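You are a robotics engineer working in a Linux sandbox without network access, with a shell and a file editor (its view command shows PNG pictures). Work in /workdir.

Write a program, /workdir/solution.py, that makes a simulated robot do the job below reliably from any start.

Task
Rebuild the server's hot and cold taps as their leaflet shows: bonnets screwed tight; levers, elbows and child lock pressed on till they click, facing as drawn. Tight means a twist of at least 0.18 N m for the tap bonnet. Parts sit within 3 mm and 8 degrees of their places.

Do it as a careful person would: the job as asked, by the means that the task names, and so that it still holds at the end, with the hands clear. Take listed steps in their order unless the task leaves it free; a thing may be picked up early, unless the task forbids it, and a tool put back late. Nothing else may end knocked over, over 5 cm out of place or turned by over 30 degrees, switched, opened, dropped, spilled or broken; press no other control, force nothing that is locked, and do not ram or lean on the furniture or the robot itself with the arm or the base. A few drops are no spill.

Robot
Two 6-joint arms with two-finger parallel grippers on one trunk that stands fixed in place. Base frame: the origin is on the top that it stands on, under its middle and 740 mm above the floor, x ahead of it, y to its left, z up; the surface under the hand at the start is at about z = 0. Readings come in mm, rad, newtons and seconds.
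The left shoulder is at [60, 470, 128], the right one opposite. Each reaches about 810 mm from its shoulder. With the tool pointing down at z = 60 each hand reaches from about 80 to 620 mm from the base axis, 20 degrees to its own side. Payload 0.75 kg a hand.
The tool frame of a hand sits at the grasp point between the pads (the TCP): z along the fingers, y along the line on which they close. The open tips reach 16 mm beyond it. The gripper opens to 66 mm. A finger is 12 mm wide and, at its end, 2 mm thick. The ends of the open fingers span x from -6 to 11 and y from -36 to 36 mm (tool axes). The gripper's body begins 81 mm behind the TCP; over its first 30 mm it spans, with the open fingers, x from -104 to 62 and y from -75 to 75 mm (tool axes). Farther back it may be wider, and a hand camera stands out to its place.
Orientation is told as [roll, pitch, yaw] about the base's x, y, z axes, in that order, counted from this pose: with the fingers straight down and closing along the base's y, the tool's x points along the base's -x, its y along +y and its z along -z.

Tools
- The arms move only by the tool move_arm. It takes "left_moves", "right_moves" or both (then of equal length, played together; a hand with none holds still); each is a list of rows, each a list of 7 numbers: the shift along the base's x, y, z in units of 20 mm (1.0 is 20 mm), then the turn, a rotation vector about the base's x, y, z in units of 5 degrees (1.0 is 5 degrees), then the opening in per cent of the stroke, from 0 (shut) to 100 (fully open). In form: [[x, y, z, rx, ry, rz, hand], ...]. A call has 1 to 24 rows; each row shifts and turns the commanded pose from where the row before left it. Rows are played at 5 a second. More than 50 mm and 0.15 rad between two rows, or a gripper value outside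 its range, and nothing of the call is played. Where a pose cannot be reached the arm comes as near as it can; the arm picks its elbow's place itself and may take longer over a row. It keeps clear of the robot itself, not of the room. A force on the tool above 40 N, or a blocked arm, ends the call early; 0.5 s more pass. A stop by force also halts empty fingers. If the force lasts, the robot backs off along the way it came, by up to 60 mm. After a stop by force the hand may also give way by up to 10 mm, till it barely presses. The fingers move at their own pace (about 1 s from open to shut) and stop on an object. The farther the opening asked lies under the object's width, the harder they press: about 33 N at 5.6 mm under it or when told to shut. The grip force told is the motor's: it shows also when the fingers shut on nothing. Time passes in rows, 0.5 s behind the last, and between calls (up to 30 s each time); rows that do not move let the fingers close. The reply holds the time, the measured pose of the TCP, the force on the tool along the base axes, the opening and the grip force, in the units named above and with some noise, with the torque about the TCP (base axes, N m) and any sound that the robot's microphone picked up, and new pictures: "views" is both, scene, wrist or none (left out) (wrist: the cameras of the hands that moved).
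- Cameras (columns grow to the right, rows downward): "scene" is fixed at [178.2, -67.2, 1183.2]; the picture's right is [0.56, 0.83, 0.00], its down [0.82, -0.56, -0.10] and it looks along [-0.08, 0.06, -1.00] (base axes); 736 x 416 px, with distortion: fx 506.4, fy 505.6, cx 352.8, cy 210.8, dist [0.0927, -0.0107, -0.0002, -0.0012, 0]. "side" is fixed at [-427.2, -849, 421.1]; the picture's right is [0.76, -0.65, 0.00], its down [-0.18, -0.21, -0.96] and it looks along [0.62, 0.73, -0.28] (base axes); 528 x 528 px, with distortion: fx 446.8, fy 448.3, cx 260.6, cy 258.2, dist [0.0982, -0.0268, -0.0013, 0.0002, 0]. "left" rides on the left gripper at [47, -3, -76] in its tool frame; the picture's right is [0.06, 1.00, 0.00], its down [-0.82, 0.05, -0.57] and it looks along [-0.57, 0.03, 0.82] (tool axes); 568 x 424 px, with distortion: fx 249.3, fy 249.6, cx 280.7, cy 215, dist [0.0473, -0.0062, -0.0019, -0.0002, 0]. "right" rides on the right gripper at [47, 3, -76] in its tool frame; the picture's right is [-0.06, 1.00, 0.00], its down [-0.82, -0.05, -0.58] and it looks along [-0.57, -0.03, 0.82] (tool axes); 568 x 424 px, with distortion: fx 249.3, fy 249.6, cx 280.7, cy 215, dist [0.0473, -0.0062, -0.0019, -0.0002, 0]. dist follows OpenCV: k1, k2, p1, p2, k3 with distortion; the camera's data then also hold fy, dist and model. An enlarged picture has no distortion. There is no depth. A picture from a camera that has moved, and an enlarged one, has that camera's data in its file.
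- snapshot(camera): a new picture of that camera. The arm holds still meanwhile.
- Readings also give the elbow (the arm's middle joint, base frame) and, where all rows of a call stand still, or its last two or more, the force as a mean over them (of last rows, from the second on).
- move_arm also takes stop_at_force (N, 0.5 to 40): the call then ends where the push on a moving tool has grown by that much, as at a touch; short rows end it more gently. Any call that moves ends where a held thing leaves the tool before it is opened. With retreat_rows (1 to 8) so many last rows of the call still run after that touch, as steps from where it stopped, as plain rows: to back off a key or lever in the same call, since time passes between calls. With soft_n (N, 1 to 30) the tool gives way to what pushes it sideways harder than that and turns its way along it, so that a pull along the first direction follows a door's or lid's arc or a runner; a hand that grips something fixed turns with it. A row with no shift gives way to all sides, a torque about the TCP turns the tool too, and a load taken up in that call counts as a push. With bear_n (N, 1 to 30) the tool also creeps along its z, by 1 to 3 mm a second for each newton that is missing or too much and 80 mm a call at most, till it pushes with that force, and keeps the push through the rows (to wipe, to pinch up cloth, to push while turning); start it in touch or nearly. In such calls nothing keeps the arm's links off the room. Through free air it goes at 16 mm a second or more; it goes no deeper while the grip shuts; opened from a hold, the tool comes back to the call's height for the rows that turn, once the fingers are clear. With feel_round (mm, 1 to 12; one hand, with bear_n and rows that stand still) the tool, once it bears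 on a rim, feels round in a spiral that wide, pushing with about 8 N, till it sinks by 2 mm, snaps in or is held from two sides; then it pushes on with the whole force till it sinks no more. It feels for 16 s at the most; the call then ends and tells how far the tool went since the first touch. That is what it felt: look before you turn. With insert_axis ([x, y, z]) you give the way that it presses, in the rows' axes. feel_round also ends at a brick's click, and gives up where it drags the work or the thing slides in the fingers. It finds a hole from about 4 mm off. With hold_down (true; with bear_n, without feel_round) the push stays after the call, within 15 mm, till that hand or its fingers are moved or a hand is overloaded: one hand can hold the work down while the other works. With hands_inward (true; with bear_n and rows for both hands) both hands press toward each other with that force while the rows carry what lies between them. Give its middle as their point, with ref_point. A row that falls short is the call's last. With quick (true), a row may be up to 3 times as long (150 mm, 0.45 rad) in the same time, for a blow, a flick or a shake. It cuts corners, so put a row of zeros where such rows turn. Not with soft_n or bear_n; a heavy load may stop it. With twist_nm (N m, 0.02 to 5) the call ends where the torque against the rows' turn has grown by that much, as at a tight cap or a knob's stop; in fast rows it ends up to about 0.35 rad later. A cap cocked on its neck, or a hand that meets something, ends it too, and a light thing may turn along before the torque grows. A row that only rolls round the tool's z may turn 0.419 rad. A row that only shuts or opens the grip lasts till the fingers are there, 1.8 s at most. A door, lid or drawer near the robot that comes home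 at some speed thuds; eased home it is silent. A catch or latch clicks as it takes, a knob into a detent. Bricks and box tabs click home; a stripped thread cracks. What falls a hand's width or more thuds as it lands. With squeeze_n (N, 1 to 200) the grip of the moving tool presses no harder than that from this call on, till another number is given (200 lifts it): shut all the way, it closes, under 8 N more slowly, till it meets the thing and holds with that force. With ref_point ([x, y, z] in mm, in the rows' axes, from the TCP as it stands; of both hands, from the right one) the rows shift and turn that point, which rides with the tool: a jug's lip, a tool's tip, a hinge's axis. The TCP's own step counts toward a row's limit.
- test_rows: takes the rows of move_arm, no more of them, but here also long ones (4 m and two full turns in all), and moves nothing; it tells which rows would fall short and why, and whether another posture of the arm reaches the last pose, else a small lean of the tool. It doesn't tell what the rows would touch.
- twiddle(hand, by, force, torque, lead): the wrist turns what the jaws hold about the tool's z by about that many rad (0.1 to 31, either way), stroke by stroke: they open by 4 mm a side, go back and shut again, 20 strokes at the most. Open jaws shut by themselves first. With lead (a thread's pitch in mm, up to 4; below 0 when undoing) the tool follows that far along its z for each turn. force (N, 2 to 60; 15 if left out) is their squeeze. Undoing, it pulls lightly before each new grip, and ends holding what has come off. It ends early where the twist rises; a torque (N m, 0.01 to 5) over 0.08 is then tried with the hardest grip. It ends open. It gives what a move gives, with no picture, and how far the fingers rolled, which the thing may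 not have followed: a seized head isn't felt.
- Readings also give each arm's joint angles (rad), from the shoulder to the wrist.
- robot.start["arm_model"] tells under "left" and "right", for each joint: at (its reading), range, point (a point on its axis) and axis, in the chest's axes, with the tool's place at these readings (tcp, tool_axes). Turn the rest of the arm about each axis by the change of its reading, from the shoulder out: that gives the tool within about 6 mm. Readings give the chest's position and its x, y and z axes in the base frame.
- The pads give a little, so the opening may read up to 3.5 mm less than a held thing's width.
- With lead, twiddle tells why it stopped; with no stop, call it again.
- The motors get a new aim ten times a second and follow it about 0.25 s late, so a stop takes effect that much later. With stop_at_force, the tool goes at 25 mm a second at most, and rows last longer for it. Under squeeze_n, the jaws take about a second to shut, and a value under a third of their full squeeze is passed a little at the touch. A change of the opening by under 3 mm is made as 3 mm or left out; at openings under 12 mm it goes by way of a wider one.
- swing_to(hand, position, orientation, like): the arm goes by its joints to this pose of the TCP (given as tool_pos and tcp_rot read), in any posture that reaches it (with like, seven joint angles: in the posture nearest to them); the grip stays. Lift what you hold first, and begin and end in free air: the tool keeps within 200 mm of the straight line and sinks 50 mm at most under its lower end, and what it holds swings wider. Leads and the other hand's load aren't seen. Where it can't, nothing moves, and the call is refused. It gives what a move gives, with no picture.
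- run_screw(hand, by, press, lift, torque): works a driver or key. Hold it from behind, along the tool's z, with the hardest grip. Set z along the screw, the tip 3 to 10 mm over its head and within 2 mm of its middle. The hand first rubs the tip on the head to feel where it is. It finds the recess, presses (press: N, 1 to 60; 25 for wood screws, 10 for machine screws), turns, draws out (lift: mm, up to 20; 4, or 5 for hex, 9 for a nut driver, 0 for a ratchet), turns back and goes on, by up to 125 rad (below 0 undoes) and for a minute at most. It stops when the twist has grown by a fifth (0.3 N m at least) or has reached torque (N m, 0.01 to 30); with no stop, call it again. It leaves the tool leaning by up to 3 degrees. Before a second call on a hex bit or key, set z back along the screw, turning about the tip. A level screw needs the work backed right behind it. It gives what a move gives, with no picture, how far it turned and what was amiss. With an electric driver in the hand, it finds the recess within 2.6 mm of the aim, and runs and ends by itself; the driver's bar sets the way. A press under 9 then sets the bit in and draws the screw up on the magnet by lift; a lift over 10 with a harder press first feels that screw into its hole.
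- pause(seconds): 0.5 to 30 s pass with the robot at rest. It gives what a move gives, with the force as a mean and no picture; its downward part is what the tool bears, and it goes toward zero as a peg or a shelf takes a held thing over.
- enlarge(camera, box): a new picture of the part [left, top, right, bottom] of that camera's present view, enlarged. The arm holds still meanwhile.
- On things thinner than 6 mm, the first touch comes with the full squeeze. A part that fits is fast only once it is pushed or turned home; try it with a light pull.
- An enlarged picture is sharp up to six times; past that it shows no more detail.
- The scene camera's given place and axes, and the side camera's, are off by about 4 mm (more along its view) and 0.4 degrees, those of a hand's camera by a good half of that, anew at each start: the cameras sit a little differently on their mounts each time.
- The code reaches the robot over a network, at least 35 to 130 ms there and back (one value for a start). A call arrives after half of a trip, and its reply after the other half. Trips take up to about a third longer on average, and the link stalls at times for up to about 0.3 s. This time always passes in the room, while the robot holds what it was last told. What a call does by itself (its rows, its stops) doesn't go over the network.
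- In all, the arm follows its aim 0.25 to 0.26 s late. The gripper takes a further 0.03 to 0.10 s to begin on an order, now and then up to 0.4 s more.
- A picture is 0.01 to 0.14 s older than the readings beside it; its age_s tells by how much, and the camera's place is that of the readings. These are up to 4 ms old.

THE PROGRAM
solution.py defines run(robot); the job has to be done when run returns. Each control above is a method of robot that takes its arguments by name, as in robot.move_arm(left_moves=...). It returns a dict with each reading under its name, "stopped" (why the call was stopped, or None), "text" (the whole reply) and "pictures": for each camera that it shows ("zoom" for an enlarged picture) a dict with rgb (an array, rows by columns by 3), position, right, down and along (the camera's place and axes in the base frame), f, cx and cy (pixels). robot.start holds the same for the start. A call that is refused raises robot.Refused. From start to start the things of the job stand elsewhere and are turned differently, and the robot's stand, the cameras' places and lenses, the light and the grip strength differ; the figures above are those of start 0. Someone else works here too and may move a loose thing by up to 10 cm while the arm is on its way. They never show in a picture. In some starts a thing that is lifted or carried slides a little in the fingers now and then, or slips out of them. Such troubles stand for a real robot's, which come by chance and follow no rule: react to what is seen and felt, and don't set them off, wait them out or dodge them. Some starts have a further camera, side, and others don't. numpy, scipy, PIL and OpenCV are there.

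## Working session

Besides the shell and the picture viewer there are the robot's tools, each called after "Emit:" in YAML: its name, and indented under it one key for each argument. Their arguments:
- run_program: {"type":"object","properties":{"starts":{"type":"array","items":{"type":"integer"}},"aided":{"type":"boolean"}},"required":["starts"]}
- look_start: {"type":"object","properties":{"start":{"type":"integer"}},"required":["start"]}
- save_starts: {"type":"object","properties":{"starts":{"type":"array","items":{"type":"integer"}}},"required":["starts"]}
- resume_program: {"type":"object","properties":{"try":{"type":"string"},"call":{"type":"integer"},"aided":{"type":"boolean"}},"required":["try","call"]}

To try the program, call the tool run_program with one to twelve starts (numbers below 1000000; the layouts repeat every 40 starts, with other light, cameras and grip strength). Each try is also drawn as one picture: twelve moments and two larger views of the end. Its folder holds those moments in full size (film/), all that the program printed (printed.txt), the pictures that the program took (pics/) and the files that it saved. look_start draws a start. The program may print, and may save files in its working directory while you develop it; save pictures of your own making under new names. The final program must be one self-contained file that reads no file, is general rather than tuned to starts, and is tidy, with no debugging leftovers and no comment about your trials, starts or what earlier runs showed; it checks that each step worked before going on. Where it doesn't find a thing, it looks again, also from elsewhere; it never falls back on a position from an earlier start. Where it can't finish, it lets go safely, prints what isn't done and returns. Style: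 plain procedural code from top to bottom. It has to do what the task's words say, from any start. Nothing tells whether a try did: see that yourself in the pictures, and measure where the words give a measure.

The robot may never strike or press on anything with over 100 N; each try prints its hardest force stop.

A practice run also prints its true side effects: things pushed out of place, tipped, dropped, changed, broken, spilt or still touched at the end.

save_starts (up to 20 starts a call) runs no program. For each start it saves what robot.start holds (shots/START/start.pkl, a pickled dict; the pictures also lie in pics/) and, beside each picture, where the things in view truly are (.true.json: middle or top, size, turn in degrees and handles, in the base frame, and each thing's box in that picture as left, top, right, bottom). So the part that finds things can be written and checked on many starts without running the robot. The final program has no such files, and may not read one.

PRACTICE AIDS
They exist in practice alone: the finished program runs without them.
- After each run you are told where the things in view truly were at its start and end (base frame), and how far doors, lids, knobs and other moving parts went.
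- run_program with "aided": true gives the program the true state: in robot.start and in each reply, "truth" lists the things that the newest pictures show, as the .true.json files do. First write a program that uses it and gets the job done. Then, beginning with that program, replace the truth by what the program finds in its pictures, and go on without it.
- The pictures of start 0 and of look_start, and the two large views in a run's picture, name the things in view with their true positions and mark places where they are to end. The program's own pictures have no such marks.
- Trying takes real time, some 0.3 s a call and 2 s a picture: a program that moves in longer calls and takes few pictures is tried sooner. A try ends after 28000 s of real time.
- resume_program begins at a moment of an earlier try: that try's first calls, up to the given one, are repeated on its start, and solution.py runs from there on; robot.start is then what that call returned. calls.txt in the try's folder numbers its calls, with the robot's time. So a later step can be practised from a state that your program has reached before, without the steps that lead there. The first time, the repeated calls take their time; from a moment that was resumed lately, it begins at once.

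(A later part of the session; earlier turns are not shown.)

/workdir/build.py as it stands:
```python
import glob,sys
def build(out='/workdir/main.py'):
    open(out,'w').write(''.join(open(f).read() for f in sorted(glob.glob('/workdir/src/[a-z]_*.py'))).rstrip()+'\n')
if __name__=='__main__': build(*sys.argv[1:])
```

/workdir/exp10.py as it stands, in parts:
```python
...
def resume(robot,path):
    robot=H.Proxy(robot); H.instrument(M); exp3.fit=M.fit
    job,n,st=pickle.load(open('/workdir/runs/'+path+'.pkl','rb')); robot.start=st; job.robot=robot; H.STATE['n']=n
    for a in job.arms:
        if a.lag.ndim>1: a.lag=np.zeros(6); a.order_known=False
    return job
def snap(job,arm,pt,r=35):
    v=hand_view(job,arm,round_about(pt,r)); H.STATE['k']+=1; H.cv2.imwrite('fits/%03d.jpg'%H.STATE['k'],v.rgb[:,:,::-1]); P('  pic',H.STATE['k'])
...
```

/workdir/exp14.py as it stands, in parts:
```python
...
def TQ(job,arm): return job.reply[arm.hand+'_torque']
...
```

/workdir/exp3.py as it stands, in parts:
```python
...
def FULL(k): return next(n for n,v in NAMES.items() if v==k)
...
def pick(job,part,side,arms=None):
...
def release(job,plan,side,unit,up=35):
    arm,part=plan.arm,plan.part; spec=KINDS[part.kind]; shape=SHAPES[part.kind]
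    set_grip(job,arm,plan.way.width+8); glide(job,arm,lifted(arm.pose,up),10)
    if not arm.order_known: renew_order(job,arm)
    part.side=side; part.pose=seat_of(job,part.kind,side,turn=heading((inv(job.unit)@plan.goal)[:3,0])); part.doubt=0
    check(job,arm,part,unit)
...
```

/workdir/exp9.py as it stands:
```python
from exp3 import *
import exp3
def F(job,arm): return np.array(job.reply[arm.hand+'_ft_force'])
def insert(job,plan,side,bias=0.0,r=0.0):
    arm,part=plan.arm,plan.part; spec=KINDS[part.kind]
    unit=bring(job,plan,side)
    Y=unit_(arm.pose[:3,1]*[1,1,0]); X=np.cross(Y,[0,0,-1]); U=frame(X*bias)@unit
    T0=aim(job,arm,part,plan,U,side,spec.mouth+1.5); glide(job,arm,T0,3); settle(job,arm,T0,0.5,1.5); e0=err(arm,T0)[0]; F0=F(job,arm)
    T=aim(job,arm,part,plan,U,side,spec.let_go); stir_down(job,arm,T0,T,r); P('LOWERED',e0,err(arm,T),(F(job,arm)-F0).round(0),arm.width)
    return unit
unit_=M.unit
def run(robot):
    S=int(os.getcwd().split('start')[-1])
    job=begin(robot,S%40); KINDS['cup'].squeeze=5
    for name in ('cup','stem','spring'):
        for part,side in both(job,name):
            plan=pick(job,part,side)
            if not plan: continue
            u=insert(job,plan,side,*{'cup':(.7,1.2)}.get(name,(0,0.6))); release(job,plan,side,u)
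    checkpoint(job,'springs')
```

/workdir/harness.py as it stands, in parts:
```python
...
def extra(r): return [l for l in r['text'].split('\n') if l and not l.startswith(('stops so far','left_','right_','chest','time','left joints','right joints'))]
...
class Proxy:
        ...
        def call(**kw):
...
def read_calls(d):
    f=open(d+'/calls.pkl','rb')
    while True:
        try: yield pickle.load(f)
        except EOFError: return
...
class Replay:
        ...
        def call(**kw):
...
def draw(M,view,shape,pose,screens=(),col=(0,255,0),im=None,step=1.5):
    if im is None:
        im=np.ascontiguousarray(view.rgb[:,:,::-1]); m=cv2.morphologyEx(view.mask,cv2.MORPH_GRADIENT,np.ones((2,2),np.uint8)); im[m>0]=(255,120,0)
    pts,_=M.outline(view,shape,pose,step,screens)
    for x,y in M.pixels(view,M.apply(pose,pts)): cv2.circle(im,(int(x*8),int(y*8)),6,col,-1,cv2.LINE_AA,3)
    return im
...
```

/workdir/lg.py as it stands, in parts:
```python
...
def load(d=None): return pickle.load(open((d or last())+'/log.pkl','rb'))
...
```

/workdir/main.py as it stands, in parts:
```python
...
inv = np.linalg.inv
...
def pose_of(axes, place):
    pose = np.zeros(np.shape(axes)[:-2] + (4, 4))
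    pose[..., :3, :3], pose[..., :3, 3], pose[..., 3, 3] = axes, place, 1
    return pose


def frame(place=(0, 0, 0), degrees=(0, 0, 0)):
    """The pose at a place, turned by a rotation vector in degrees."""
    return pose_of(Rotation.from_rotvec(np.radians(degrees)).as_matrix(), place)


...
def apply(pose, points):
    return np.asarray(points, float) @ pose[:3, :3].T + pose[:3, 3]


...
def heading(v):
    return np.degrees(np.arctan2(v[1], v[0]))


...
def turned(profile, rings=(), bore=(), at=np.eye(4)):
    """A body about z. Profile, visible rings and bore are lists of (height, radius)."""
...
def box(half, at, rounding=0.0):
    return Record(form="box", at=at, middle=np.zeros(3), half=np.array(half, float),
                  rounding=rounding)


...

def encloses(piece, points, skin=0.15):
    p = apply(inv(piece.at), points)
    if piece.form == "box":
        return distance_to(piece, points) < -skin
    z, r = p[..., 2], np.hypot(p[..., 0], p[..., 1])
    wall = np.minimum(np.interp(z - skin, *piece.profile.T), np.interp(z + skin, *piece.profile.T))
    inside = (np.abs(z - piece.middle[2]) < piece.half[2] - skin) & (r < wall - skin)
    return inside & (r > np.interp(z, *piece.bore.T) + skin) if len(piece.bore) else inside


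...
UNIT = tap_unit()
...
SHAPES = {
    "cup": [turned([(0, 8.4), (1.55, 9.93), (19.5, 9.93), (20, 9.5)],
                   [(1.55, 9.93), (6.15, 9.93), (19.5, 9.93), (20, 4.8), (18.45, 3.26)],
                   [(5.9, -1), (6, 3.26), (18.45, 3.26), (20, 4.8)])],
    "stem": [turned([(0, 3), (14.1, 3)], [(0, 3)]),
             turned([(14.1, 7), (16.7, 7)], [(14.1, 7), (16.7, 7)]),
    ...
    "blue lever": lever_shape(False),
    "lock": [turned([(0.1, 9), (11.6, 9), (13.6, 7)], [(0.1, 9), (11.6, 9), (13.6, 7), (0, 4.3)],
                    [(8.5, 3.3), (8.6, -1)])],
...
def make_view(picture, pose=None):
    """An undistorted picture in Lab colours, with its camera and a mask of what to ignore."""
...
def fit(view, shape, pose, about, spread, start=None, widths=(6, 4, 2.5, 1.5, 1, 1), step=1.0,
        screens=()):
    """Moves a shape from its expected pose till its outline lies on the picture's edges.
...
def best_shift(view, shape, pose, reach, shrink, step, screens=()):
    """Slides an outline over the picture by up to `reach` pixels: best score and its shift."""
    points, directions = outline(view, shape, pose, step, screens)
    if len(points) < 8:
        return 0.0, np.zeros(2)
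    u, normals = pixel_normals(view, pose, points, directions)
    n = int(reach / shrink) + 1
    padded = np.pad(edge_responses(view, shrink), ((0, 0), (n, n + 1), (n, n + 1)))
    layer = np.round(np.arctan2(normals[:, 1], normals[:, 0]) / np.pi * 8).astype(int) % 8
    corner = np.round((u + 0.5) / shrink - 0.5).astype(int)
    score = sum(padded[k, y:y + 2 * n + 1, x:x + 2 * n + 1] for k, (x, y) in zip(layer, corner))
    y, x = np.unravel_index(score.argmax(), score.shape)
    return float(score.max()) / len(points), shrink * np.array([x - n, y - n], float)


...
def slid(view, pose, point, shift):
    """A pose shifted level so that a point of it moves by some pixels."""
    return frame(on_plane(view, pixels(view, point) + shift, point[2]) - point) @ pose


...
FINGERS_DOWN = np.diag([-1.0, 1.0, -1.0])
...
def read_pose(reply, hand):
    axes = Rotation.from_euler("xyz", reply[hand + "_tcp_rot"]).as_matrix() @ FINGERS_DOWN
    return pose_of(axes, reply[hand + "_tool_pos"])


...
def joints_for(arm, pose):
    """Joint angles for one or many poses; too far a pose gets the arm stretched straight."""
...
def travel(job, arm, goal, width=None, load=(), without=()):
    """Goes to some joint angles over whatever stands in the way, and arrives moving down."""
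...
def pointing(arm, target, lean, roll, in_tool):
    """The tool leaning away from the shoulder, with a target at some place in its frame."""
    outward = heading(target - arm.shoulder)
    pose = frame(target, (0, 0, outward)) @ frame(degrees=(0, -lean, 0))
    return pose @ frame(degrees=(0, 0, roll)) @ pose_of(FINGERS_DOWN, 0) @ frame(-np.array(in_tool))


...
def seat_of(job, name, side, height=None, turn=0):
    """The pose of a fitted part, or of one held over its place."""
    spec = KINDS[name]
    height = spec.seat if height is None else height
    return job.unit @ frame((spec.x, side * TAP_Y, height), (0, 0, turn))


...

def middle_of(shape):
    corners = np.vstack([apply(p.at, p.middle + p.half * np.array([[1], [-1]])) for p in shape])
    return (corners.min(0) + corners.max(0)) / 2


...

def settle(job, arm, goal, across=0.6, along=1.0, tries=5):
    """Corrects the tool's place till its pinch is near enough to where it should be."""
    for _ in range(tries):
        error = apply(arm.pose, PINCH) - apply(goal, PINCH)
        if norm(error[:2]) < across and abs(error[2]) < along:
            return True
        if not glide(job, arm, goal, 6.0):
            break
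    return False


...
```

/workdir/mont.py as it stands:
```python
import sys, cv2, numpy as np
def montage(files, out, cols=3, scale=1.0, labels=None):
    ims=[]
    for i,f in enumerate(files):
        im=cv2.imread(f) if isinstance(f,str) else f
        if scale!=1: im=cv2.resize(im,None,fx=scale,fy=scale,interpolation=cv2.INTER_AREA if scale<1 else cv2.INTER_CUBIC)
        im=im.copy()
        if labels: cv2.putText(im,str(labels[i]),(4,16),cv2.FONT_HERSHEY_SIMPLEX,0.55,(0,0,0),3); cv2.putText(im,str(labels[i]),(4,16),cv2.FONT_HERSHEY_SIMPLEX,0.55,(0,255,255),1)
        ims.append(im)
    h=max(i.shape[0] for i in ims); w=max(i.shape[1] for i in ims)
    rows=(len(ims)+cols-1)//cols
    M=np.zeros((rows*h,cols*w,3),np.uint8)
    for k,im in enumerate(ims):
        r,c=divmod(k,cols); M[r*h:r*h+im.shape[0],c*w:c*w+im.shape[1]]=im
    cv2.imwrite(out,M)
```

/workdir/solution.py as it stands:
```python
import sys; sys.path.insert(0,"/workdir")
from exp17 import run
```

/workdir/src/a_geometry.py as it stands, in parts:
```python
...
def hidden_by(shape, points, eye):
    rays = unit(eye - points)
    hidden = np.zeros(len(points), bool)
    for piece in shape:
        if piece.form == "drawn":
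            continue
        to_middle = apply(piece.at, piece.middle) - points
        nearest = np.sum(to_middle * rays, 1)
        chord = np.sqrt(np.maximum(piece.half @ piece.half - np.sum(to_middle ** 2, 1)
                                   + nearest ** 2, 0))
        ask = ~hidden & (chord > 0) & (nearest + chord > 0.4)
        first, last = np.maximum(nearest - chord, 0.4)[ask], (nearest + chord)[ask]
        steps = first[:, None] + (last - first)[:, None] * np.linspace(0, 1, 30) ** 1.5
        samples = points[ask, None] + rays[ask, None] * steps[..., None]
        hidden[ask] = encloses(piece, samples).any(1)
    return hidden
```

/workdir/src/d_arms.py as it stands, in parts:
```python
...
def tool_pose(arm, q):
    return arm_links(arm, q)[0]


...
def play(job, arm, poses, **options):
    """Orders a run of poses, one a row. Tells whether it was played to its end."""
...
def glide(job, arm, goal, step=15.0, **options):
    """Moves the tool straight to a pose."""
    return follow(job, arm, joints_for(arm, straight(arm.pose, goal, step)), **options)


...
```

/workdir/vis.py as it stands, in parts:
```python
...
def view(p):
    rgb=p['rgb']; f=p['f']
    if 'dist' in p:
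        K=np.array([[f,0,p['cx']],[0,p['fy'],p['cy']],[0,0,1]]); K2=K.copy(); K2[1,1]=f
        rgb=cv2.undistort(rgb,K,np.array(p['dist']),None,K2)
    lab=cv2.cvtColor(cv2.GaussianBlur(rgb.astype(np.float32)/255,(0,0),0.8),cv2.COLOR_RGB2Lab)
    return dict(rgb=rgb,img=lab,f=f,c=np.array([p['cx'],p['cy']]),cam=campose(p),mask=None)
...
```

```bash
cd /workdir && cat > t21.py <<'E'
import harness as H, main as M, numpy as np, pickle
from main import *
job,n,st=pickle.load(open('runs/027_start0/bonnet1.pkl','rb')); arm=job.arms[0]; order=arm.order.copy(); print(arm.order_known,n)
for name,kw,r in H.read_calls('runs/028_start0'):
    if name=='start': continue
    n+=1
    if name=='swing_to' and kw['hand']=='left': order=pose_of(Rotation.from_euler('xyz',kw['orientation']).as_matrix()@FINGERS_DOWN,kw['position']); print('swing')
    if name=='move_arm' and 'left_moves' in kw:
        for x in kw['left_moves']:
            order=pose_of(Rotation.from_rotvec(np.radians(5*np.array(x[3:6]))).as_matrix()@order[:3,:3],order[:3,3]+20*np.array(x[:3]))
        q=joints_for(arm,read_pose(r,'left')); d=joints_for(arm,order)-q
        if n<296: print(n,len(kw['left_moves']),(d*1000).round(0),q[5].round(2),r['left_torque'],r['left_ft_force'],r['left_width'],[k for k in kw if k!='left_moves'],H.extra(r))
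        if 'commanded pose is now' in r['text']: order=read_pose(r,'left')
E
python t21.py
```

```text
True 242
243 22 [-3.  1.  0.  2. -2. -6.] -2.4 [0.13, 0.08, -0.06] [1.2, -0.5, 5.2] 45.4 [] []
244 6 [-3. -2.  4. -3. -5.  0.] -2.41 [0.2, 0.08, 0.0] [0.1, -1.1, 3.7] 45.4 [] []
245 1 [ -3. -19.  -2.  -2.  -8.   1.] -2.4 [0.0, -0.07, -0.01] [-2.0, 3.6, -1.2] 45.4 [] []
246 1 [  1. -18.  -4.   0.  -1.  -2.] -2.4 [-0.23, -0.01, 0.06] [-1.3, 0.4, 0.4] 36.3 ['squeeze_n'] []
247 12 [ -3.  -1. -10.   2.   1.   3.] -0.8 [-0.07, -0.18, 0.03] [-3.0, 8.3, 1.6] 36.3 ['twist_nm'] []
249 12 [ -1. -32.  -0.   2.   2.   7.] 0.79 [0.23, 0.21, 0.06] [4.3, -14.0, 0.1] 36.3 ['twist_nm'] []
251 12 [  1. -35.   5.   4.  -7.   2.] 2.39 [0.27, 0.08, 0.08] [1.0, -10.0, 0.7] 36.3 ['twist_nm'] []
253 1 [ -1. -18.  -4.  -3.  -1.  -6.] 2.4 [-0.09, -0.07, -0.02] [-1.5, 0.7, -0.8] 46.2 [] []
254 24 [  2. -37.   3.  -2.  -3.  -3.] -0.8 [-0.04, 0.01, -0.02] [2.8, -9.2, 0.2] 46.2 [] []
255 12 [ -2. -33.   1.  -1.  -1.  -3.] -2.4 [-0.19, -0.04, 0.01] [1.9, -5.9, -2.3] 46.2 [] []
256 1 [ -1. -18.  -5.   1.  -2.  -2.] -2.4 [-0.14, -0.11, -0.02] [-1.6, 1.6, -1.7] 37.3 ['squeeze_n'] []
257 12 [-3. -2. -9.  1. -0. 11.] -0.81 [0.22, 0.12, 0.05] [-1.2, 4.6, 1.4] 35.8 ['twist_nm'] []
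259 12 [ -0. -35.   6.   1.  -5.  10.] 0.78 [0.24, 0.18, 0.09] [4.4, -13.0, -0.8] 35.7 ['twist_nm'] []
261 12 [  5. -31.   1.  -2.  -3.   9.] 2.38 [-0.29, -0.03, 0.05] [1.7, -8.1, -4.1] 35.7 ['twist_nm'] []
263 1 [ -0. -18.  -4.  -1.  -2.  -5.] 2.39 [-0.13, -0.11, 0.02] [0.4, -0.5, -1.0] 45.8 [] []
264 24 [  3. -38.   5.  -3.  -4.  -5.] -0.8 [0.01, 0.04, 0.0] [3.7, -10.2, -0.9] 45.8 [] []
265 12 [ -4. -33.  -1.  -0.  -2.  -9.] -2.39 [-0.22, 0.01, -0.02] [2.0, -4.6, -2.5] 45.8 [] []
266 1 [ -2. -17.  -6.   3.   0.  -6.] -2.39 [0.0, -0.06, -0.01] [0.4, -0.2, 0.2] 37.0 ['squeeze_n'] []
267 12 [-3. -5. -6. -0. -1.  6.] -0.81 [0.16, 0.11, 0.07] [-1.2, 5.7, 0.7] 35.7 ['twist_nm'] []
269 12 [  0. -38.   7.  -1.  -6.  10.] 0.78 [0.19, 0.27, 0.02] [4.7, -14.0, -1.1] 35.5 ['twist_nm'] []
271 12 [  3. -31.  -3.   3.  -0.   5.] 2.39 [-0.27, 0.11, 0.09] [1.7, -6.5, -1.7] 35.5 ['twist_nm'] []
273 1 [ -3. -17.  -6.   1.   0.  -5.] 2.39 [-0.18, -0.12, -0.09] [-0.8, 0.0, -2.2] 45.4 [] []
274 24 [  1. -38.   9.  -0. -12.  -5.] -0.8 [0.14, 0.11, 0.0] [3.3, -9.6, 0.4] 45.4 [] []
275 12 [ -7. -32.  -0.   5.  -1. -16.] -2.39 [0.13, 0.01, -0.04] [3.4, -8.8, -0.8] 45.4 [] []
276 1 [ -3. -17.  -6.   6.  -2.  -8.] -2.39 [-0.19, -0.25, 0.04] [-1.9, 2.3, 0.2] 36.2 ['squeeze_n'] []
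277 12 [-5. -5. -5.  3. -7.  1.] -0.81 [-0.35, -0.14, 0.02] [-2.6, 8.4, 0.4] 36.0 ['twist_nm'] []
279 12 [  2. -37.   8.  -4.  -8.   3.] 0.78 [0.19, 0.25, 0.07] [4.0, -12.0, -0.1] 35.8 ['twist_nm'] []
281 12 [  2. -30.  -2.  -0.   1.  16.] 2.37 [0.14, -0.05, 0.25] [1.2, -7.5, -6.0] 35.5 ['twist_nm'] []
283 1 [ -2. -16.  -7.   1.  -0. -10.] 2.38 [0.0, -0.06, -0.04] [-0.2, -1.6, -1.0] 45.4 [] []
284 24 [  1. -37.   5.  -2.  -6.  -6.] -0.81 [0.02, 0.06, 0.0] [2.9, -9.1, -1.7] 45.4 [] []
285 12 [ -6. -31.   2.   3.  -4. -17.] -2.39 [0.21, 0.04, -0.03] [3.9, -10.1, -0.1] 45.4 [] []
286 1 [ -2. -16.  -6.   3.  -2.  -8.] -2.39 [-0.16, -0.13, -0.01] [0.0, -0.2, -2.1] 36.6 ['squeeze_n'] []
287 12 [-4. -2. -5.  3. -8.  6.] -0.81 [-0.27, -0.06, 0.18] [-1.5, 7.0, 0.1] 36.0 ['twist_nm'] []
289 12 [ -0. -33.   2.  -6.  -4.  11.] 0.77 [0.2, 0.15, 0.14] [6.4, -10.7, -0.8] 35.5 ['twist_nm'] []
291 12 [-12. -35.   8. -27.   7. 548.] 1.84 [-0.31, -0.1, -0.22] [-0.5, 1.5, -0.5] 33.9 ['twist_nm'] ['stopped in row 9 (left hand): the torque grew by the amount asked; the commanded pose is now the measured one']
293 1 [ -1. -15.  -6.   1.   1.  20.] 1.81 [0.12, 0.05, 0.01] [0.8, -2.2, -2.0] 45.8 [] []
294 24 [  4. -40.  32.  -2. -43.  11.] -1.23 [0.17, 0.01, -0.02] [2.6, -9.2, 0.0] 45.8 [] []
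295 6 [ -3. -40.  33.  10. -44.   4.] -2.02 [0.21, 0.0, -0.04] [3.0, -9.6, -0.1] 45.8 [] []
```

```bash
cd /workdir && cat > exp18.py <<'E'
from exp16 import *
from exp10 import _sg
K=np.array([43,265,227,10,37,10.4])
def bent(arm,q,force):
    p=apply(tool_pose(arm,q),(3.7,0,16))
    J=np.array([(apply(tool_pose(arm,q+1e-4*d),(3.7,0,16))-p)/1e-4/1000 for d in np.eye(6)])
    return J@force/K
def press2(job,arm,name,pt,opening,roll,forces):
    G=lambda h:pointing(arm,pt+[0,0,h],0,roll,(3.7,0,16))
    arm.order_known=False; arm.lag*=0
    travel(job,arm,joints_for(arm,G(25)),opening); glide(job,arm,G(3),4); settle(job,arm,G(3),.7,1.5); F0=F(job,arm)
    glide(job,arm,G(-3),1.5,free=False); base=joints_for(arm,arm.order); q=arm.q.copy(); last=0
    P('touch',(apply(arm.pose,(3.7,0,16))-pt).round(1),(F(job,arm)-F0).round(0),F(job,arm))
    for f in forces:
        ok=play(job,arm,tool_pose(arm,np.array([base+bent(arm,q,[0,0,-x]) for x in [(last+f)/2,f,f,f,f,f]]))); last=f
        P('press',f,ok,(apply(arm.pose,(3.7,0,16))-pt).round(1),F(job,arm),TQ(job,arm),TT(FULL(name),pt))
        if not ok: break
    if ok: play(job,arm,tool_pose(arm,np.array([base+bent(arm,q,[0,0,-x]) for x in [last*.6,last*.3,0]]))); P('eased',(apply(arm.pose,(3.7,0,16))-pt).round(1),F(job,arm))
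    glide(job,arm,G(30),6); snap(job,arm,pt,35); P('after',TT(FULL(name),pt))
def run(robot):
    job=resume(robot,'030_start0/turned'); L,R=job.arms; u=job.unit
    press2(job,L,'elbow',apply(u,(62,48,92)),0,0,(4,8,12,16,20,24,28))
    press2(job,L,'red lever',apply(u,(0,48,114)),9,-20,(4,8,12,16,20,24,28,32,36))
    part=next(t for t in job.things if t.kind=='lock'); 
    for t in job.things:
        if t.kind=='red lever': t.pose=seat_of(job,'red lever',1,95)
    plan=pick(job,part,HOT,[L]); 
    u=insert(job,plan,HOT,0,.6); release(job,plan,HOT,u)
    press2(job,L,'lock',apply(u,(0,48,128)),0,0,(4,8,12,16,20,24,28))
E
sed -i 's/exp17/exp18/' solution.py
```

```text
(no output)
```

Emit:
resume_program:
  try: "030_start0"
  call: 394
  aided: true

```text
start 0: the program ran to its end; ended at 684 s after 72 calls; force stops 3, the hardest at 41 N; side effects: none; picture: runs/031_start0/film.png
truly, at the start (base frame, mm): valve cup middle [96.0, 118.0, 10.0], turned -171.0 degrees; valve stem middle [361.0, 198.0, 26.0], turned 149.0 degrees; valve spring middle [339.0, 261.0, 8.0], turned 134.0 degrees; sealing ring middle [232.0, 350.0, 21.0], turned -78.0 degrees; valve cup middle [100.0, -5.0, 10.0], turned 144.0 degrees; valve stem middle [191.0, -127.0, 26.0], turned -122.0 degrees; valve spring middle [279.0, 195.0, 8.0], turned -139.0 degrees; sealing ring middle [286.0, -285.0, 21.0], turned -69.0 degrees; tap bonnet middle [28.0, 94.0, 12.0], turned 93.0 degrees; red tap lever middle [6.0, -300.0, 13.0], turned -27.0 degrees; inlet elbow middle [350.0, 362.0, 8.0], turned -113.0 degrees; tap bonnet middle [121.0, -113.0, 12.0], turned -75.0 degrees; blue tap lever middle [45.0, 306.0, 10.0], turned -4.0 degrees; inlet elbow middle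 [22.0, -90.0, 8.0], turned 131.0 degrees; child lock button middle [121.0, 62.0, 7.0], turned 55.0 degrees; tap parts block middle [242.0, 303.0, 10.0], turned -78.0 degrees
truly, at the end (base frame, mm): sealing ring middle [192.0, 88.0, 69.0], turned -120.0 degrees; valve cup middle [192.0, -8.0, 60.0], turned 113.0 degrees; valve stem middle [192.0, -8.0, 82.0], turned -120.0 degrees; sealing ring middle [192.0, -8.0, 69.0], turned -30.0 degrees; tap bonnet middle [192.0, 88.0, 83.0], turned 76.0 degrees; red tap lever middle [172.0, 88.0, 108.0], turned -91.0 degrees; inlet elbow middle [264.0, 88.0, 78.0], turned -88.0 degrees; tap bonnet middle [121.0, -113.0, 12.0], turned -75.0 degrees; blue tap lever middle [45.0, 306.0, 10.0], turned -4.0 degrees; inlet elbow middle [22.0, -90.0, 8.0], turned 131.0 degrees; child lock button middle [192.0, 88.0, 121.0], turned -63.0 degrees; tap parts block middle [242.0, 303.0, 10.0], turned -78.0 degrees; tap leaflet middle [506.0, 142.0, 133.0], turned -92.0 degrees; tap parts block middle [269.0, -240.0, 10.0], turned -69.0 degrees
```

```bash
cd /workdir && grep -v " fit" runs/031_start0/out.txt | cut -c1-230
```

```text
 590.9 #399 touch [ 0.5  0.5 -0.1] [ 2. -2. 20.] [ 2.3 -3.1 14.8]
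 592.8 #400 press 4 True [ 0.6  0.6 -0.2] [ 2.4 -6.  17. ] [0.34, 0.06, -0.02] [([264.0, 88.0, 79.0], -88.0, 0, [65.0, 93.0])]
 594.6 #401 press 8 True [ 0.5  0.6 -0.2] [ 2.4 -4.1 19.3] [0.24, 0.13, -0.02] [([264.0, 88.0, 79.0], -88.0, 0, [65.0, 93.0])]
 596.4 #402 press 12 True [ 0.3  0.9 -0.3] [ 0.7 -0.4 19.1] [-0.12, -0.1, -0.01] [([264.0, 88.0, 79.0], -88.0, 0, [65.0, 93.0])]
 598.3 #403 press 16 True [ 0.1  1.  -0.4] [ 1.2 -1.6 24.2] [-0.09, -0.14, 0.0] [([264.0, 88.0, 79.0], -88.0, 1, [65.0, 93.0])]
 600.1 #404   <move_arm> {} heard: snap
 600.1 #404 press 20 True [ 0.3  0.9 -1.3] [ 1.8 -4.7 27.3] [0.16, -0.03, -0.03] [([264.0, 88.0, 78.0], -88.0, 0, [64.0, 92.0])]
 601.9 #405 press 24 True [ 0.3  0.9 -1.3] [ 1.9 -4.6 31.1] [0.19, 0.07, -0.05] [([264.0, 88.0, 78.0], -88.0, 0, [64.0, 92.0])]
 603.3 #406   <move_arm> {} stopped in row 4 (left hand): the force on the tool passed its limit at 40 N  [cmd=meas]
 603.3 #406 press 28 False [ 0.5  1.1 -1.1] [-1.9  3.4 -1.7] [-0.19, -0.07, 0.0] [([264.0, 88.0, 78.0], -88.0, 0, [64.0, 92.0])]
 605.1 #408   pic 1
 605.1 #408 after [([264.0, 88.0, 78.0], -88.0, 0, [64.0, 92.0])]
 616.2 #417   <move_arm> {} heard: snap
 616.2 #417 touch [1.6 0.1 4.9] [ 2. -4. 14.] [ 2.7 -2.6 26.1]
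 618.0 #418 press 4 True [1.5 0.1 4.8] [ 2.6 -0.7 28.4] [0.35, 0.06, -0.01] [([171.0, 88.0, 108.0], -91.0, 1, [94.0, 121.0])]
 619.9 #419 press 8 True [-0.5  1.5 -1.5] [-0.4  0.3 24.5] [0.19, -0.16, -0.05] [([172.0, 88.0, 108.0], -91.0, 0, [95.0, 121.0])]
 621.7 #420 press 12 True [-0.5  1.5 -1.5] [ 0.6 -0.1 29. ] [0.14, -0.13, -0.03] [([172.0, 88.0, 108.0], -91.0, 0, [95.0, 121.0])]
 623.7 #421 press 16 True [-0.5  1.4 -1.5] [ 2.   0.  31.1] [0.16, -0.05, -0.04] [([172.0, 88.0, 108.0], -91.0, 0, [95.0, 121.0])]
 625.5 #422 press 20 True [-0.5  1.5 -1.5] [ 2.5 -2.9 37.2] [0.34, -0.21, -0.06] [([172.0, 88.0, 108.0], -91.0, 0, [95.0, 121.0])]
 626.5 #423   <move_arm> {} stopped in row 2 (left hand): the force on the tool passed its limit at 41 N  [cmd=meas]
 626.5 #423 press 24 False [-0.5  1.5 -1.3] [-0.1  0.8 -1.1] [-0.14, -0.01, 0.02] [([172.0, 88.0, 108.0], -91.0, 0, [95.0, 121.0])]
 628.4 #425   pic 2
 628.4 #425 after [([172.0, 88.0, 108.0], -91.0, 0, [95.0, 121.0])]
 628.4 #425 == lock 1 left cost 1.8 1.6 lean -7.5 [-1.47  0.4   1.73  0.12  1.08 -2.23] [-1.22  0.11  1.75 -0.01  1.16  0.09]
 636.9 #429 over [-1.3  0.1  3.9] 0.8
 638.6 #431 down [ 0.3  2.3 -0.1] 1.2
 642.7 #436 settled [-0.2  2.6  0.4] 0.8
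 644.0 #437 grip 17.3 8.5 [-0.2  6.1  0.6] 1.6
 645.5 #438 lifted 17.1 9.4
 645.5 #439 truth [([118.0, 70.0, 36.0], 55.0, 1, [29.0, 44.0])] est [122.9  71.   36. ]
 650.7 #440 at 135 [-0.4 -0.1  0.1] 1.7 17.1
 652.2 #442 at 125 [-0.4 -0.3 -0.5] 1.0 17.1
 658.9 #446 LOWERED [0.1 0.3 0.6] (array([-0.1,  0.4,  0.9]), 0.2) [  5. -11.   6.] 17.1
 661.1 #449 RESULT lock [([192.0, 88.0, 122.0], -62.0, 0, [115.0, 129.0])] tap [197.3  90.2]
 661.1 #450   side pic 11
 669.9 #457 touch [-0.9  0.1 -0.8] [ 0. -2. 16.] [-0.2 -1.1 13.7]
 671.7 #458 press 4 True [-1.  -0.  -0.8] [ 0.1 -2.4 18.1] [0.35, 0.07, -0.04] [([192.0, 88.0, 122.0], -63.0, 0, [115.0, 129.0])]
 673.6 #459 press 8 True [-0.9  0.1 -0.9] [-2.5  4.6 12.9] [-0.14, 0.01, 0.01] [([192.0, 88.0, 122.0], -63.0, 0, [115.0, 129.0])]
 675.4 #460 press 12 True [-1.   0.1 -1.1] [-0.4 -2.8 22.4] [0.17, -0.06, -0.01] [([192.0, 88.0, 122.0], -63.0, 1, [115.0, 129.0])]
 677.2 #461 press 16 True [-1.1  0.2 -1.3] [ 0.3 -2.1 26.4] [0.08, -0.08, 0.0] [([192.0, 88.0, 122.0], -63.0, 2, [114.0, 129.0])]
 679.1 #462   <move_arm> {} heard: snap
 679.1 #462 press 20 True [-1.4  0.4 -1.7] [ 1.5 -6.1 30.6] [0.21, -0.01, 0.0] [([192.0, 88.0, 121.0], -63.0, 0, [114.0, 128.0])]
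 680.9 #463 press 24 True [-1.4  0.5 -1.7] [ 1.4 -4.7 31.8] [-0.05, -0.04, -0.02] [([192.0, 88.0, 121.0], -63.0, 0, [114.0, 128.0])]
 682.3 #464   <move_arm> {} stopped in row 4 (left hand): the force on the tool passed its limit at 40 N  [cmd=meas]
 682.3 #464 press 28 False [-1.4  0.7 -1.5] [ 0.2  1.7 -0.2] [-0.11, 0.04, -0.02] [([192.0, 88.0, 121.0], -63.0, 0, [114.0, 128.0])]
 684.1 #466   pic 12
 684.1 #466 after [([192.0, 88.0, 121.0], -63.0, 0, [114.0, 128.0])]
```

```bash
cd /workdir
python -c "
from mont import montage
montage(['shots/%d/pics/000_scene.png'%i for i in range(40)],'tmp/a.png',5,0.5,list(range(40)))"
```

```text
(no output)
```

View /workdir/tmp/a.png

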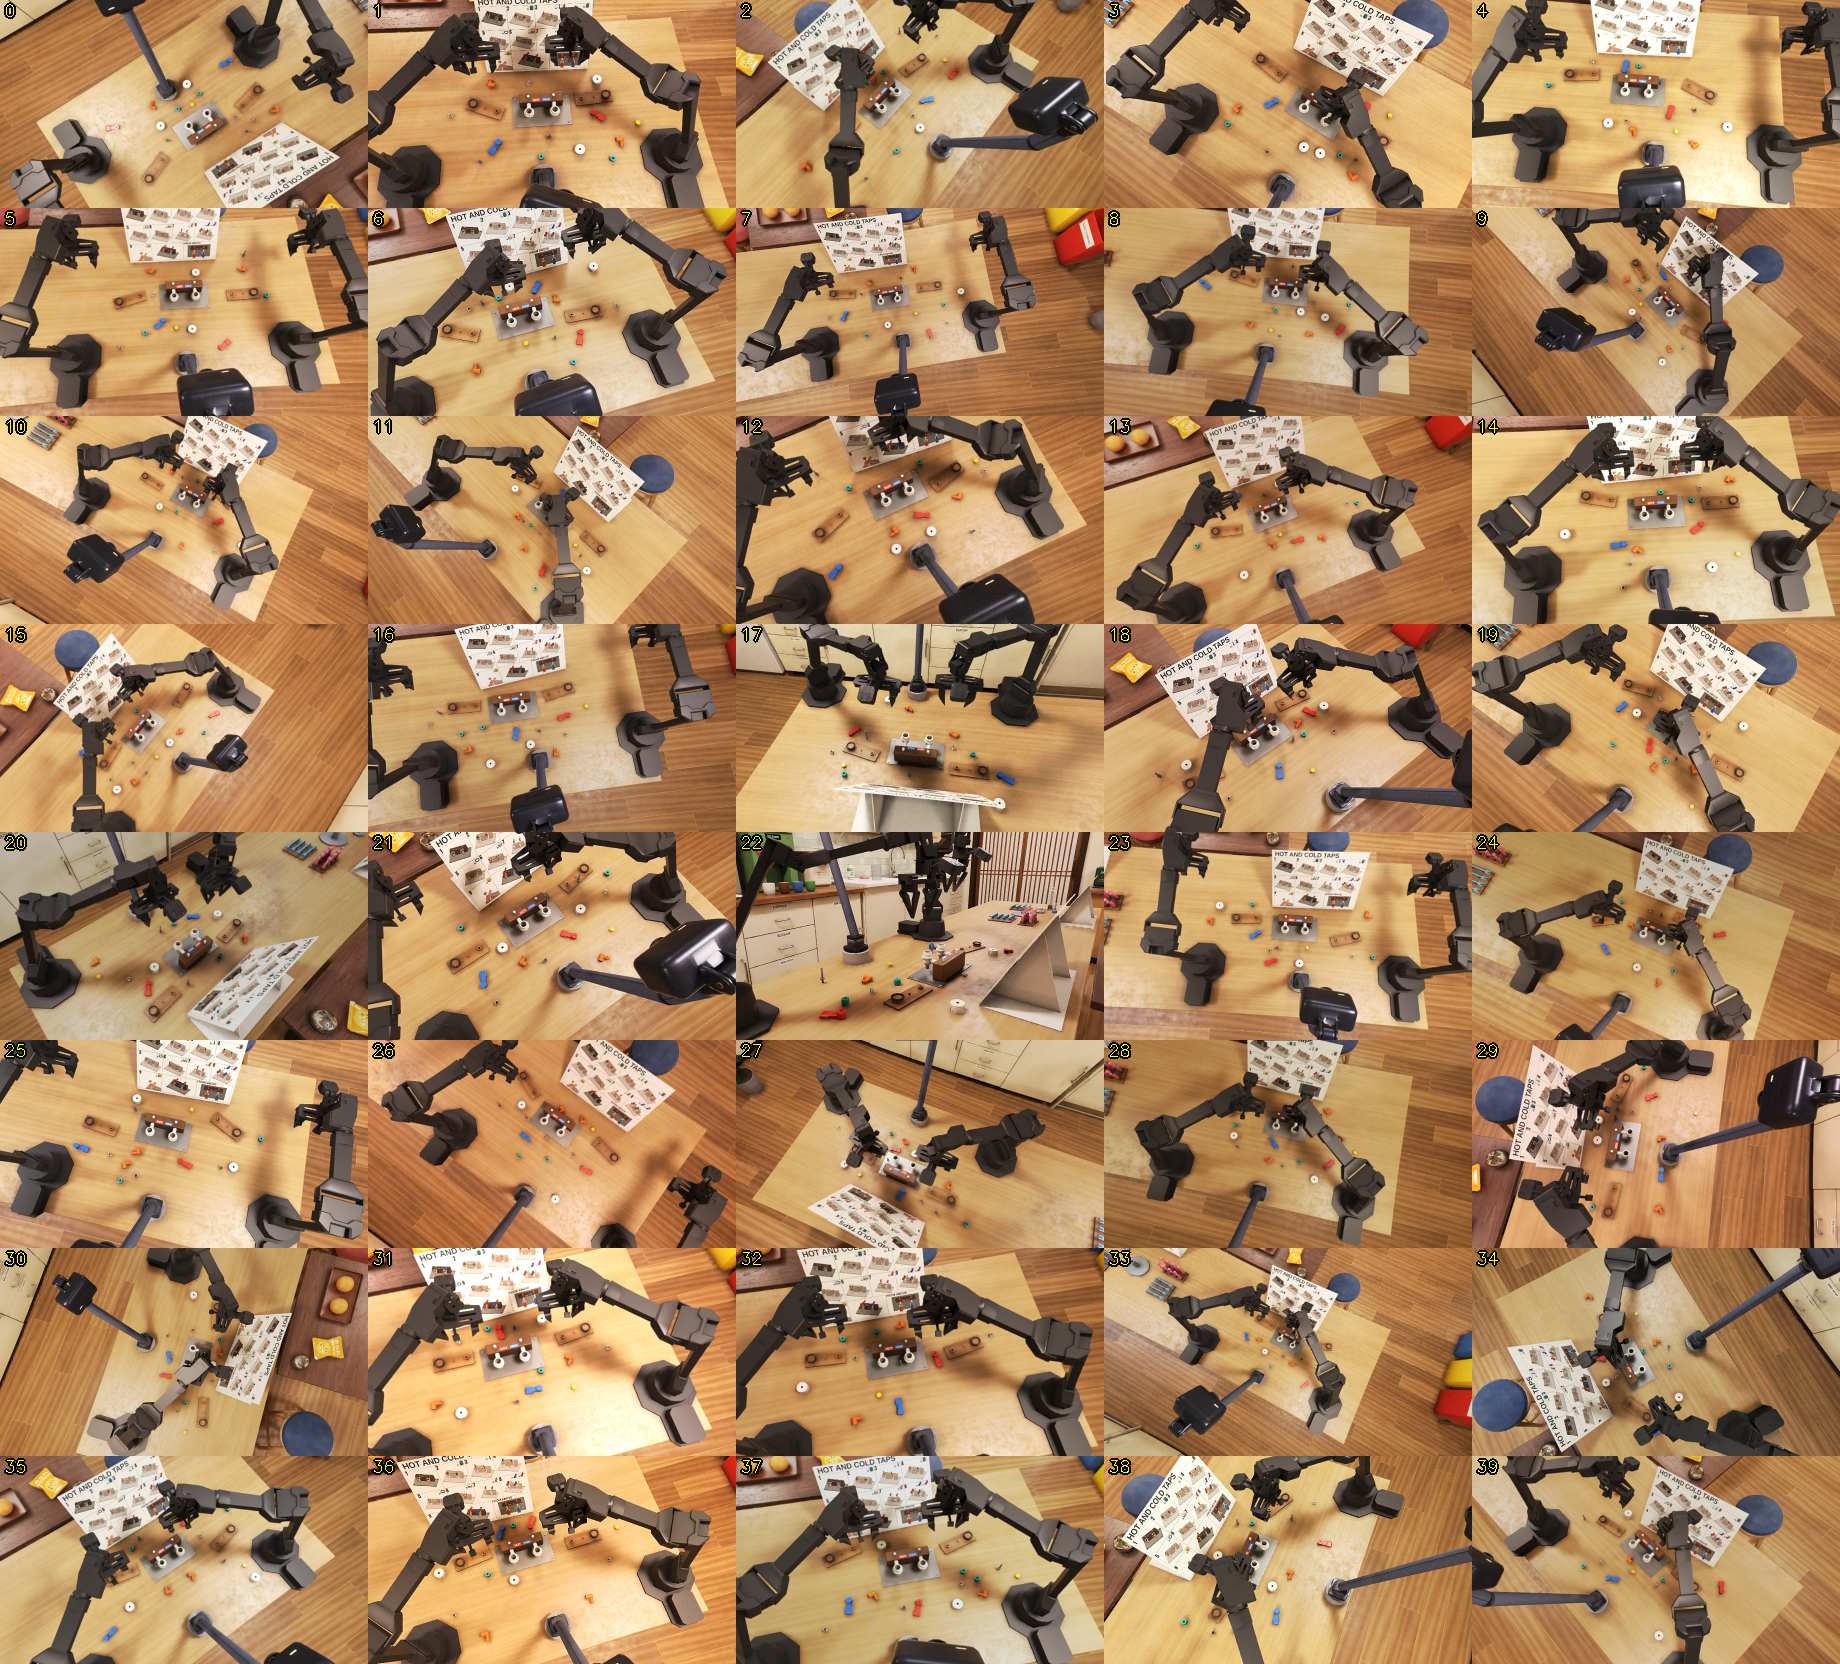

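```bash
cd /workdir && df -h . | tail -1 && grep creep runs/028_start0/out.txt | cut -c1-150 | sed -n '1,22p' && python - <<'E'
import json,glob
for s in range(40):
    for f in glob.glob('shots/%d/pics/*.true.json'%s):
        for t in json.load(open(f))['things']:
            if 'leaflet' in t['name']: print(s,t['centre'],t['size'],t['yaw'],end=' | ')
E
```

```text
/dev/vda        252G  4.0G   78G   5% /
 456.0 #301   creep -1.996 0.031 [0.37, 0.14, 0.29] [([192.0, 88.0, 83.0], 76.0, 0, [71.0, 94.0])]
 457.0 #303   creep -1.99 0.044 [0.16, 0.12, 0.5] [([192.0, 88.0, 83.0], 76.0, 0, [71.0, 94.0])]
 458.1 #305   creep -1.975 0.049 [0.01, -0.02, 0.49] [([192.0, 88.0, 83.0], 76.0, 0, [71.0, 94.0])]
 459.1 #307   creep -1.951 0.045 [-0.14, 0.02, 0.46] [([192.0, 88.0, 83.0], 76.0, 0, [71.0, 94.0])]
 460.1 #309   creep -1.929 0.044 [-0.13, -0.06, 0.44] [([192.0, 88.0, 83.0], 76.0, 0, [71.0, 94.0])]
 461.1 #311   creep -1.911 0.045 [-0.21, -0.06, 0.43] [([192.0, 88.0, 83.0], 76.0, 0, [71.0, 94.0])]
 462.1 #313   creep -1.886 0.041 [0.2, -0.07, 0.37] [([192.0, 88.0, 83.0], 76.0, 0, [71.0, 94.0])]
 463.1 #315   creep -1.863 0.038 [-0.18, -0.01, 0.37] [([192.0, 88.0, 83.0], 76.0, 0, [71.0, 94.0])]
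 464.1 #317   creep -1.843 0.038 [-0.31, -0.26, 0.24] [([192.0, 88.0, 83.0], 76.0, 0, [71.0, 94.0])]
 465.1 #319   creep -1.828 0.042 [0.3, 0.09, 0.28] [([192.0, 88.0, 83.0], 76.0, 0, [71.0, 94.0])]
 466.2 #321   creep -1.807 0.042 [0.15, -0.09, 0.46] [([192.0, 88.0, 83.0], 76.0, 0, [71.0, 94.0])]
 467.2 #323   creep -1.796 0.05 [-0.06, 0.04, 0.41] [([192.0, 88.0, 83.0], 76.0, 0, [71.0, 94.0])]
 468.2 #325   creep -1.78 0.054 [0.12, -0.15, 0.6] [([192.0, 88.0, 83.0], 75.0, 0, [71.0, 94.0])]
 469.2 #327   creep -1.762 0.057 [-0.29, -0.31, 0.59] [([192.0, 88.0, 83.0], 75.0, 0, [71.0, 94.0])]
 470.2 #329   creep -1.741 0.056 [-0.28, -0.3, 0.67] [([192.0, 88.0, 83.0], 74.0, 0, [71.0, 94.0])]
 471.2 #331   creep -1.736 0.071 [-0.36, -0.12, 0.71] [([192.0, 88.0, 83.0], 74.0, 0, [71.0, 94.0])]
 472.2 #333   creep -1.715 0.07 [0.1, 0.07, 0.76] [([192.0, 88.0, 83.0], 73.0, 0, [71.0, 94.0])]
 473.2 #335   creep -1.696 0.071 [-0.11, -0.05, 0.85] [([192.0, 88.0, 83.0], 73.0, 0, [71.0, 94.0])]
 474.1 #337   creep -1.682 0.077 [-0.16, -0.07, 0.87] [([192.0, 88.0, 83.0], 72.0, 0, [71.0, 94.0])]
 475.1 #339   creep -1.657 0.072 [-0.12, -0.21, 0.92] [([192.0, 88.0, 83.0], 72.0, 0, [71.0, 94.0])]
 476.1 #341   creep -1.648 0.082 [-0.33, -0.15, 0.96] [([192.0, 88.0, 83.0], 72.0, 0, [71.0, 94.0])]
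 477.1 #343   creep -1.626 0.081 [0.01, 0.0, 0.97] [([192.0, 88.0, 83.0], 71.0, 0, [71.0, 94.0])]
9 [485.0, -9.0, 133.0] [420.0, 193.0, 265.0] -87.0 | 9 [485.0, -9.0, 133.0] [420.0, 193.0, 265.0] -87.0 | 9 [485.0, -9.0, 133.0] [420.0, 193.0, 265.0] -87.0 | 9 [485.0, -9.0, 133.0] [420.0, 193.0, 265.0] -87.0 | 12 [497.0, -117.0, 133.0] [420.0, 193.0, 265.0] -96.0 | 12 [497.0, -117.0, 133.0] [420.0, 193.0, 265.0] -96.0 | 12 [497.0, -117.0, 133.0] [420.0, 193.0, 265.0] -96.0 | 12 [497.0, -117.0, 133.0] [420.0, 193.0, 265.0] -96.0 | 29 [502.0, -67.0, 133.0] [420.0, 193.0, 265.0] -86.0 | 29 [502.0, -67.0, 133.0] [420.0, 193.0, 265.0] -86.0 | 29 [502.0, -67.0, 133.0] [420.0, 193.0, 265.0] -86.0 | 29 [502.0, -67.0, 133.0] [420.0, 193.0, 265.0] -86.0 | 
```

```bash
cd /workdir && python - <<'E'
import re
p='src/b_models.py'; s=open(p).read()
s=s.replace('''    "lock": [turned([(0.1, 9)''','''    "block": [box((75, 28, 4), frame((0, 0, 4))),
              turned([(8, 16), (18, 16)], [(8, 16), (18, 16)], (), frame((48, 0, 0))),
              turned([(8, 8.5), (18, 8.5)], [(8, 8.5), (18, 8.5), (18, 3.5)], (), frame((-48, 0, 0)))],
    "leaflet": [box((1, 210, 163), frame((0, 0, 132.5), (0, 36, 0)))],
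    "lock": [turned([(0.1, 9)''')
open(p,'w').write(s)
p='src/i_handling.py'; s=open(p).read()
a=s.index('def middle_of'); b=s.index('def settle')
helpers=s[a:b]; s=s[:a]+s[b:]; open(p,'w').write(s)
p='src/a_geometry.py'; s=open(p).read()
s=s.replace('def encloses(',helpers+'def encloses(')
open(p,'w').write(s)
p='src/c_vision.py'; s=open(p).read()
s+='''

def scale_at(view, point):
    """Pixels to the mm."""
    return view.f / max(apply(inv(view.pose), point)[2], 30.0)


def locate(view, shape, poses, reach, grain, spread, screens=(), keep=2):
    """The best fit of a shape within some reach of any of some poses; grain is the search's step."""
    centre, trials = middle_of(shape), []
    for pose in poses:
        middle = apply(pose, centre)
        scale = scale_at(view, middle)
        shrink = int(np.clip(round(grain * scale), 1, 6))
        score, shift = best_shift(view, shape, pose, reach * scale, shrink, 1.5 * grain, screens)
        trials.append((score, slid(view, pose, middle, shift), shrink))
    trials.sort(key=lambda trial: -trial[0])
    fits = [fit(view, shape, pose, frame(apply(pose, centre)), spread, None,
                np.maximum(shrink * np.array([2, 1.5, 1, 0.6, 0, 0]), 1), grain, screens)
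            for _, pose, shrink in trials[:keep]]
    return max(fits, key=lambda found: found.quality)
'''
s=s.replace("return float(score.max()) / len(points), shrink","return float(score.max()) / (len(points) + 10), shrink")
open(p,'w').write(s)
E
python build.py && cat > t22.py <<'E'
import harness as H, main as M, pickle, time, json, glob
from main import *
from mont import montage
ims=[]
for s in range(40):
    st=pickle.load(open('shots/%d/start.pkl'%s,'rb')); v=make_view(st['pictures']['scene']); t=time.process_time()
    f=locate(v,UNIT,[frame((x,y,0),(0,0,a)) for x in (200,340) for y in (-120,0,120) for a in (-16,-8,0,8,16)],85,3,(15,15,.1,.01,.01,5),keep=3)
    g=locate(v,SHAPES['leaflet'],[frame((x,y,0),(0,0,a)) for x in (480,580) for y in (-150,0,150) for a in range(-12,13,3)],85,6,(15,15,.1,.01,.01,5),keep=5)
    print(s,'%.2f'%f.quality,f.count,f.pose[:2,3].round(),round(heading(f.pose[:3,0])),'|','%.2f'%g.quality,g.count,g.pose[:2,3].round(),round(heading(g.pose[:3,0])),round(time.process_time()-t,1))
    im=H.draw(M,v,UNIT,f.pose,step=4); ims.append(H.draw(M,v,SHAPES['leaflet'],g.pose,im=im,step=3,col=(255,0,255)))
montage(ims,'tmp/a.png',5,.5,list(range(40)))
E
python t22.py
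```

```text
Traceback (most recent call last):
  File "/workdir/t22.py", line 7, in <module>
    f=locate(v,UNIT,[frame((x,y,0),(0,0,a)) for x in (200,340) for y in (-120,0,120) for a in (-16,-8,0,8,16)],85,3,(15,15,.1,.01,.01,5),keep=3)
  File "/workdir/main.py", line 465, in locate
    centre, trials = middle_of(shape), []
                     ~~~~~~~~~^^^^^^^
  File "/workdir/main.py", line 87, in middle_of
    corners = np.vstack([apply(p.at, p.middle + p.half * np.array([[1], [-1]])) for p in shape])
                                     ^^^^^^^^
AttributeError: 'types.SimpleNamespace' object has no attribute 'middle'
```

```bash
cd /workdir && python - <<'E'
p='src/a_geometry.py'; s=open(p).read()
s=s.replace('''    corners = np.vstack([apply(p.at, p.middle + p.half * np.array([[1], [-1]])) for p in shape])
''','''    corners = np.vstack([apply(p.at, p.middle + p.half * np.array([[1], [-1]]))
                         for p in solid(shape)])
''').replace('def middle_of(','''def solid(shape):
    return [piece for piece in shape if piece.form != "drawn"]


def middle_of(''').replace('''    for piece in shape:
        if piece.form == "drawn":
            continue
        to_middle''','''    for piece in solid(shape):
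        to_middle''')
open(p,'w').write(s)
E
python build.py && python t22.py
```

```text
0 0.78 747 [190.  39.] 0 | 0.62 283 [505. 138.] -2 1.7
1 0.80 678 [244.  -9.] 0 | 0.64 164 [550. -13.] -2 1.3
2 0.75 682 [285. -15.] 0 | 0.55 355 [553. -17.] 1 1.6
3 0.73 681 [293.  42.] 0 | 0.54 256 [572.  61.] 2 1.3
4 0.80 681 [241.  89.] 0 | 0.75 150 [536.  75.] 2 1.4
5 0.72 675 [293.  -6.] 0 | 0.75 153 [612.  40.] -1 1.5
6 0.80 678 [242.  -5.] 0 | 0.57 169 [563. -43.] 1 1.4
7 0.83 687 [250.  38.] 0 | 0.68 376 [530. 107.] -1 1.5
8 0.77 687 [291. -61.] 0 | 0.59 152 [596.  13.] 2 1.3
9 0.82 688 [203. -13.] 0 | 0.67 372 [456. -12.] 3 1.2
10 0.79 687 [289. -49.] 1 | 0.66 328 [577. -47.] 0 1.1
11 0.48 683 [331. -59.] 0 | 0.53 388 [ 603. -120.] 0 1.3
12 0.79 685 [243.  -7.] 0 | 0.82 167 [ 500. -112.] -5 0.9
13 0.77 679 [291. -56.] 0 | 0.65 254 [ 614. -113.] 0 1.7
14 0.80 688 [236. -12.] 0 | 0.63 156 [510.  -2.] 2 1.3
15 0.77 690 [239.  -6.] 0 | 0.60 376 [510. -45.] 3 1.3
16 0.81 691 [259.  82.] 0 | 0.69 159 [516.  29.] 7 1.9
17 0.79 714 [331.  35.] 0 | 0.42 320 [494.  51.] -3 1.5
18 0.74 672 [339.  91.] 0 | 0.58 356 [579.  81.] 2 1.4
19 0.40 691 [348. -12.] -1 | 0.66 339 [611.  42.] -4 1.5
20 0.77 700 [288.  39.] 0 | 0.56 343 [612.  46.] 0 1.4
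21 0.81 677 [243.  -9.] 0 | 0.72 199 [533. -62.] 5 1.4
22 0.71 660 [288. 102.] -1 | 0.39 297 [ 584. -157.] 9 1.4
23 0.79 683 [247.  37.] 0 | 0.75 376 [451. -48.] 2 1.6
24 0.74 688 [341. -14.] 0 | 0.72 371 [622. -32.] 1 1.6
25 0.82 688 [291.  43.] 0 | 0.73 156 [600.   1.] 3 1.8
26 0.78 682 [342.  94.] 0 | 0.53 281 [607.  -3.] -2 1.7
27 0.74 739 [293.  34.] 0 | 0.62 259 [598.  27.] -3 1.5
28 0.66 680 [342. -58.] 0 | 0.72 172 [649. -19.] -2 1.5
29 0.71 742 [199.  -5.] 0 | 0.57 375 [467. -74.] 4 1.5
30 0.50 744 [228. -11.] -1 | 0.57 376 [480.  67.] -5 1.5
31 0.75 676 [300.  38.] 0 | 0.52 160 [617.  37.] 2 1.3
32 0.76 674 [296.  33.] 0 | 0.60 163 [614.  88.] 1 1.3
33 0.78 687 [287. -55.] 0 | 0.75 376 [526.   2.] 1 1.2
34 0.67 751 [293. -58.] 0 | 0.67 370 [ 577. -106.] -1 1.1
35 0.77 688 [286. -66.] 0 | 0.63 332 [565. -36.] 0 1.5
36 0.80 685 [294.  46.] 0 | 0.66 202 [602. 160.] -3 1.4
37 0.77 672 [290. -56.] 0 | 0.64 239 [600.  12.] 2 1.3
38 0.64 678 [344.  -8.] 0 | 0.52 353 [626. -22.] -1 1.5
39 0.77 678 [296.  37.] 0 | 0.70 387 [517. -24.] 12 1.5
```

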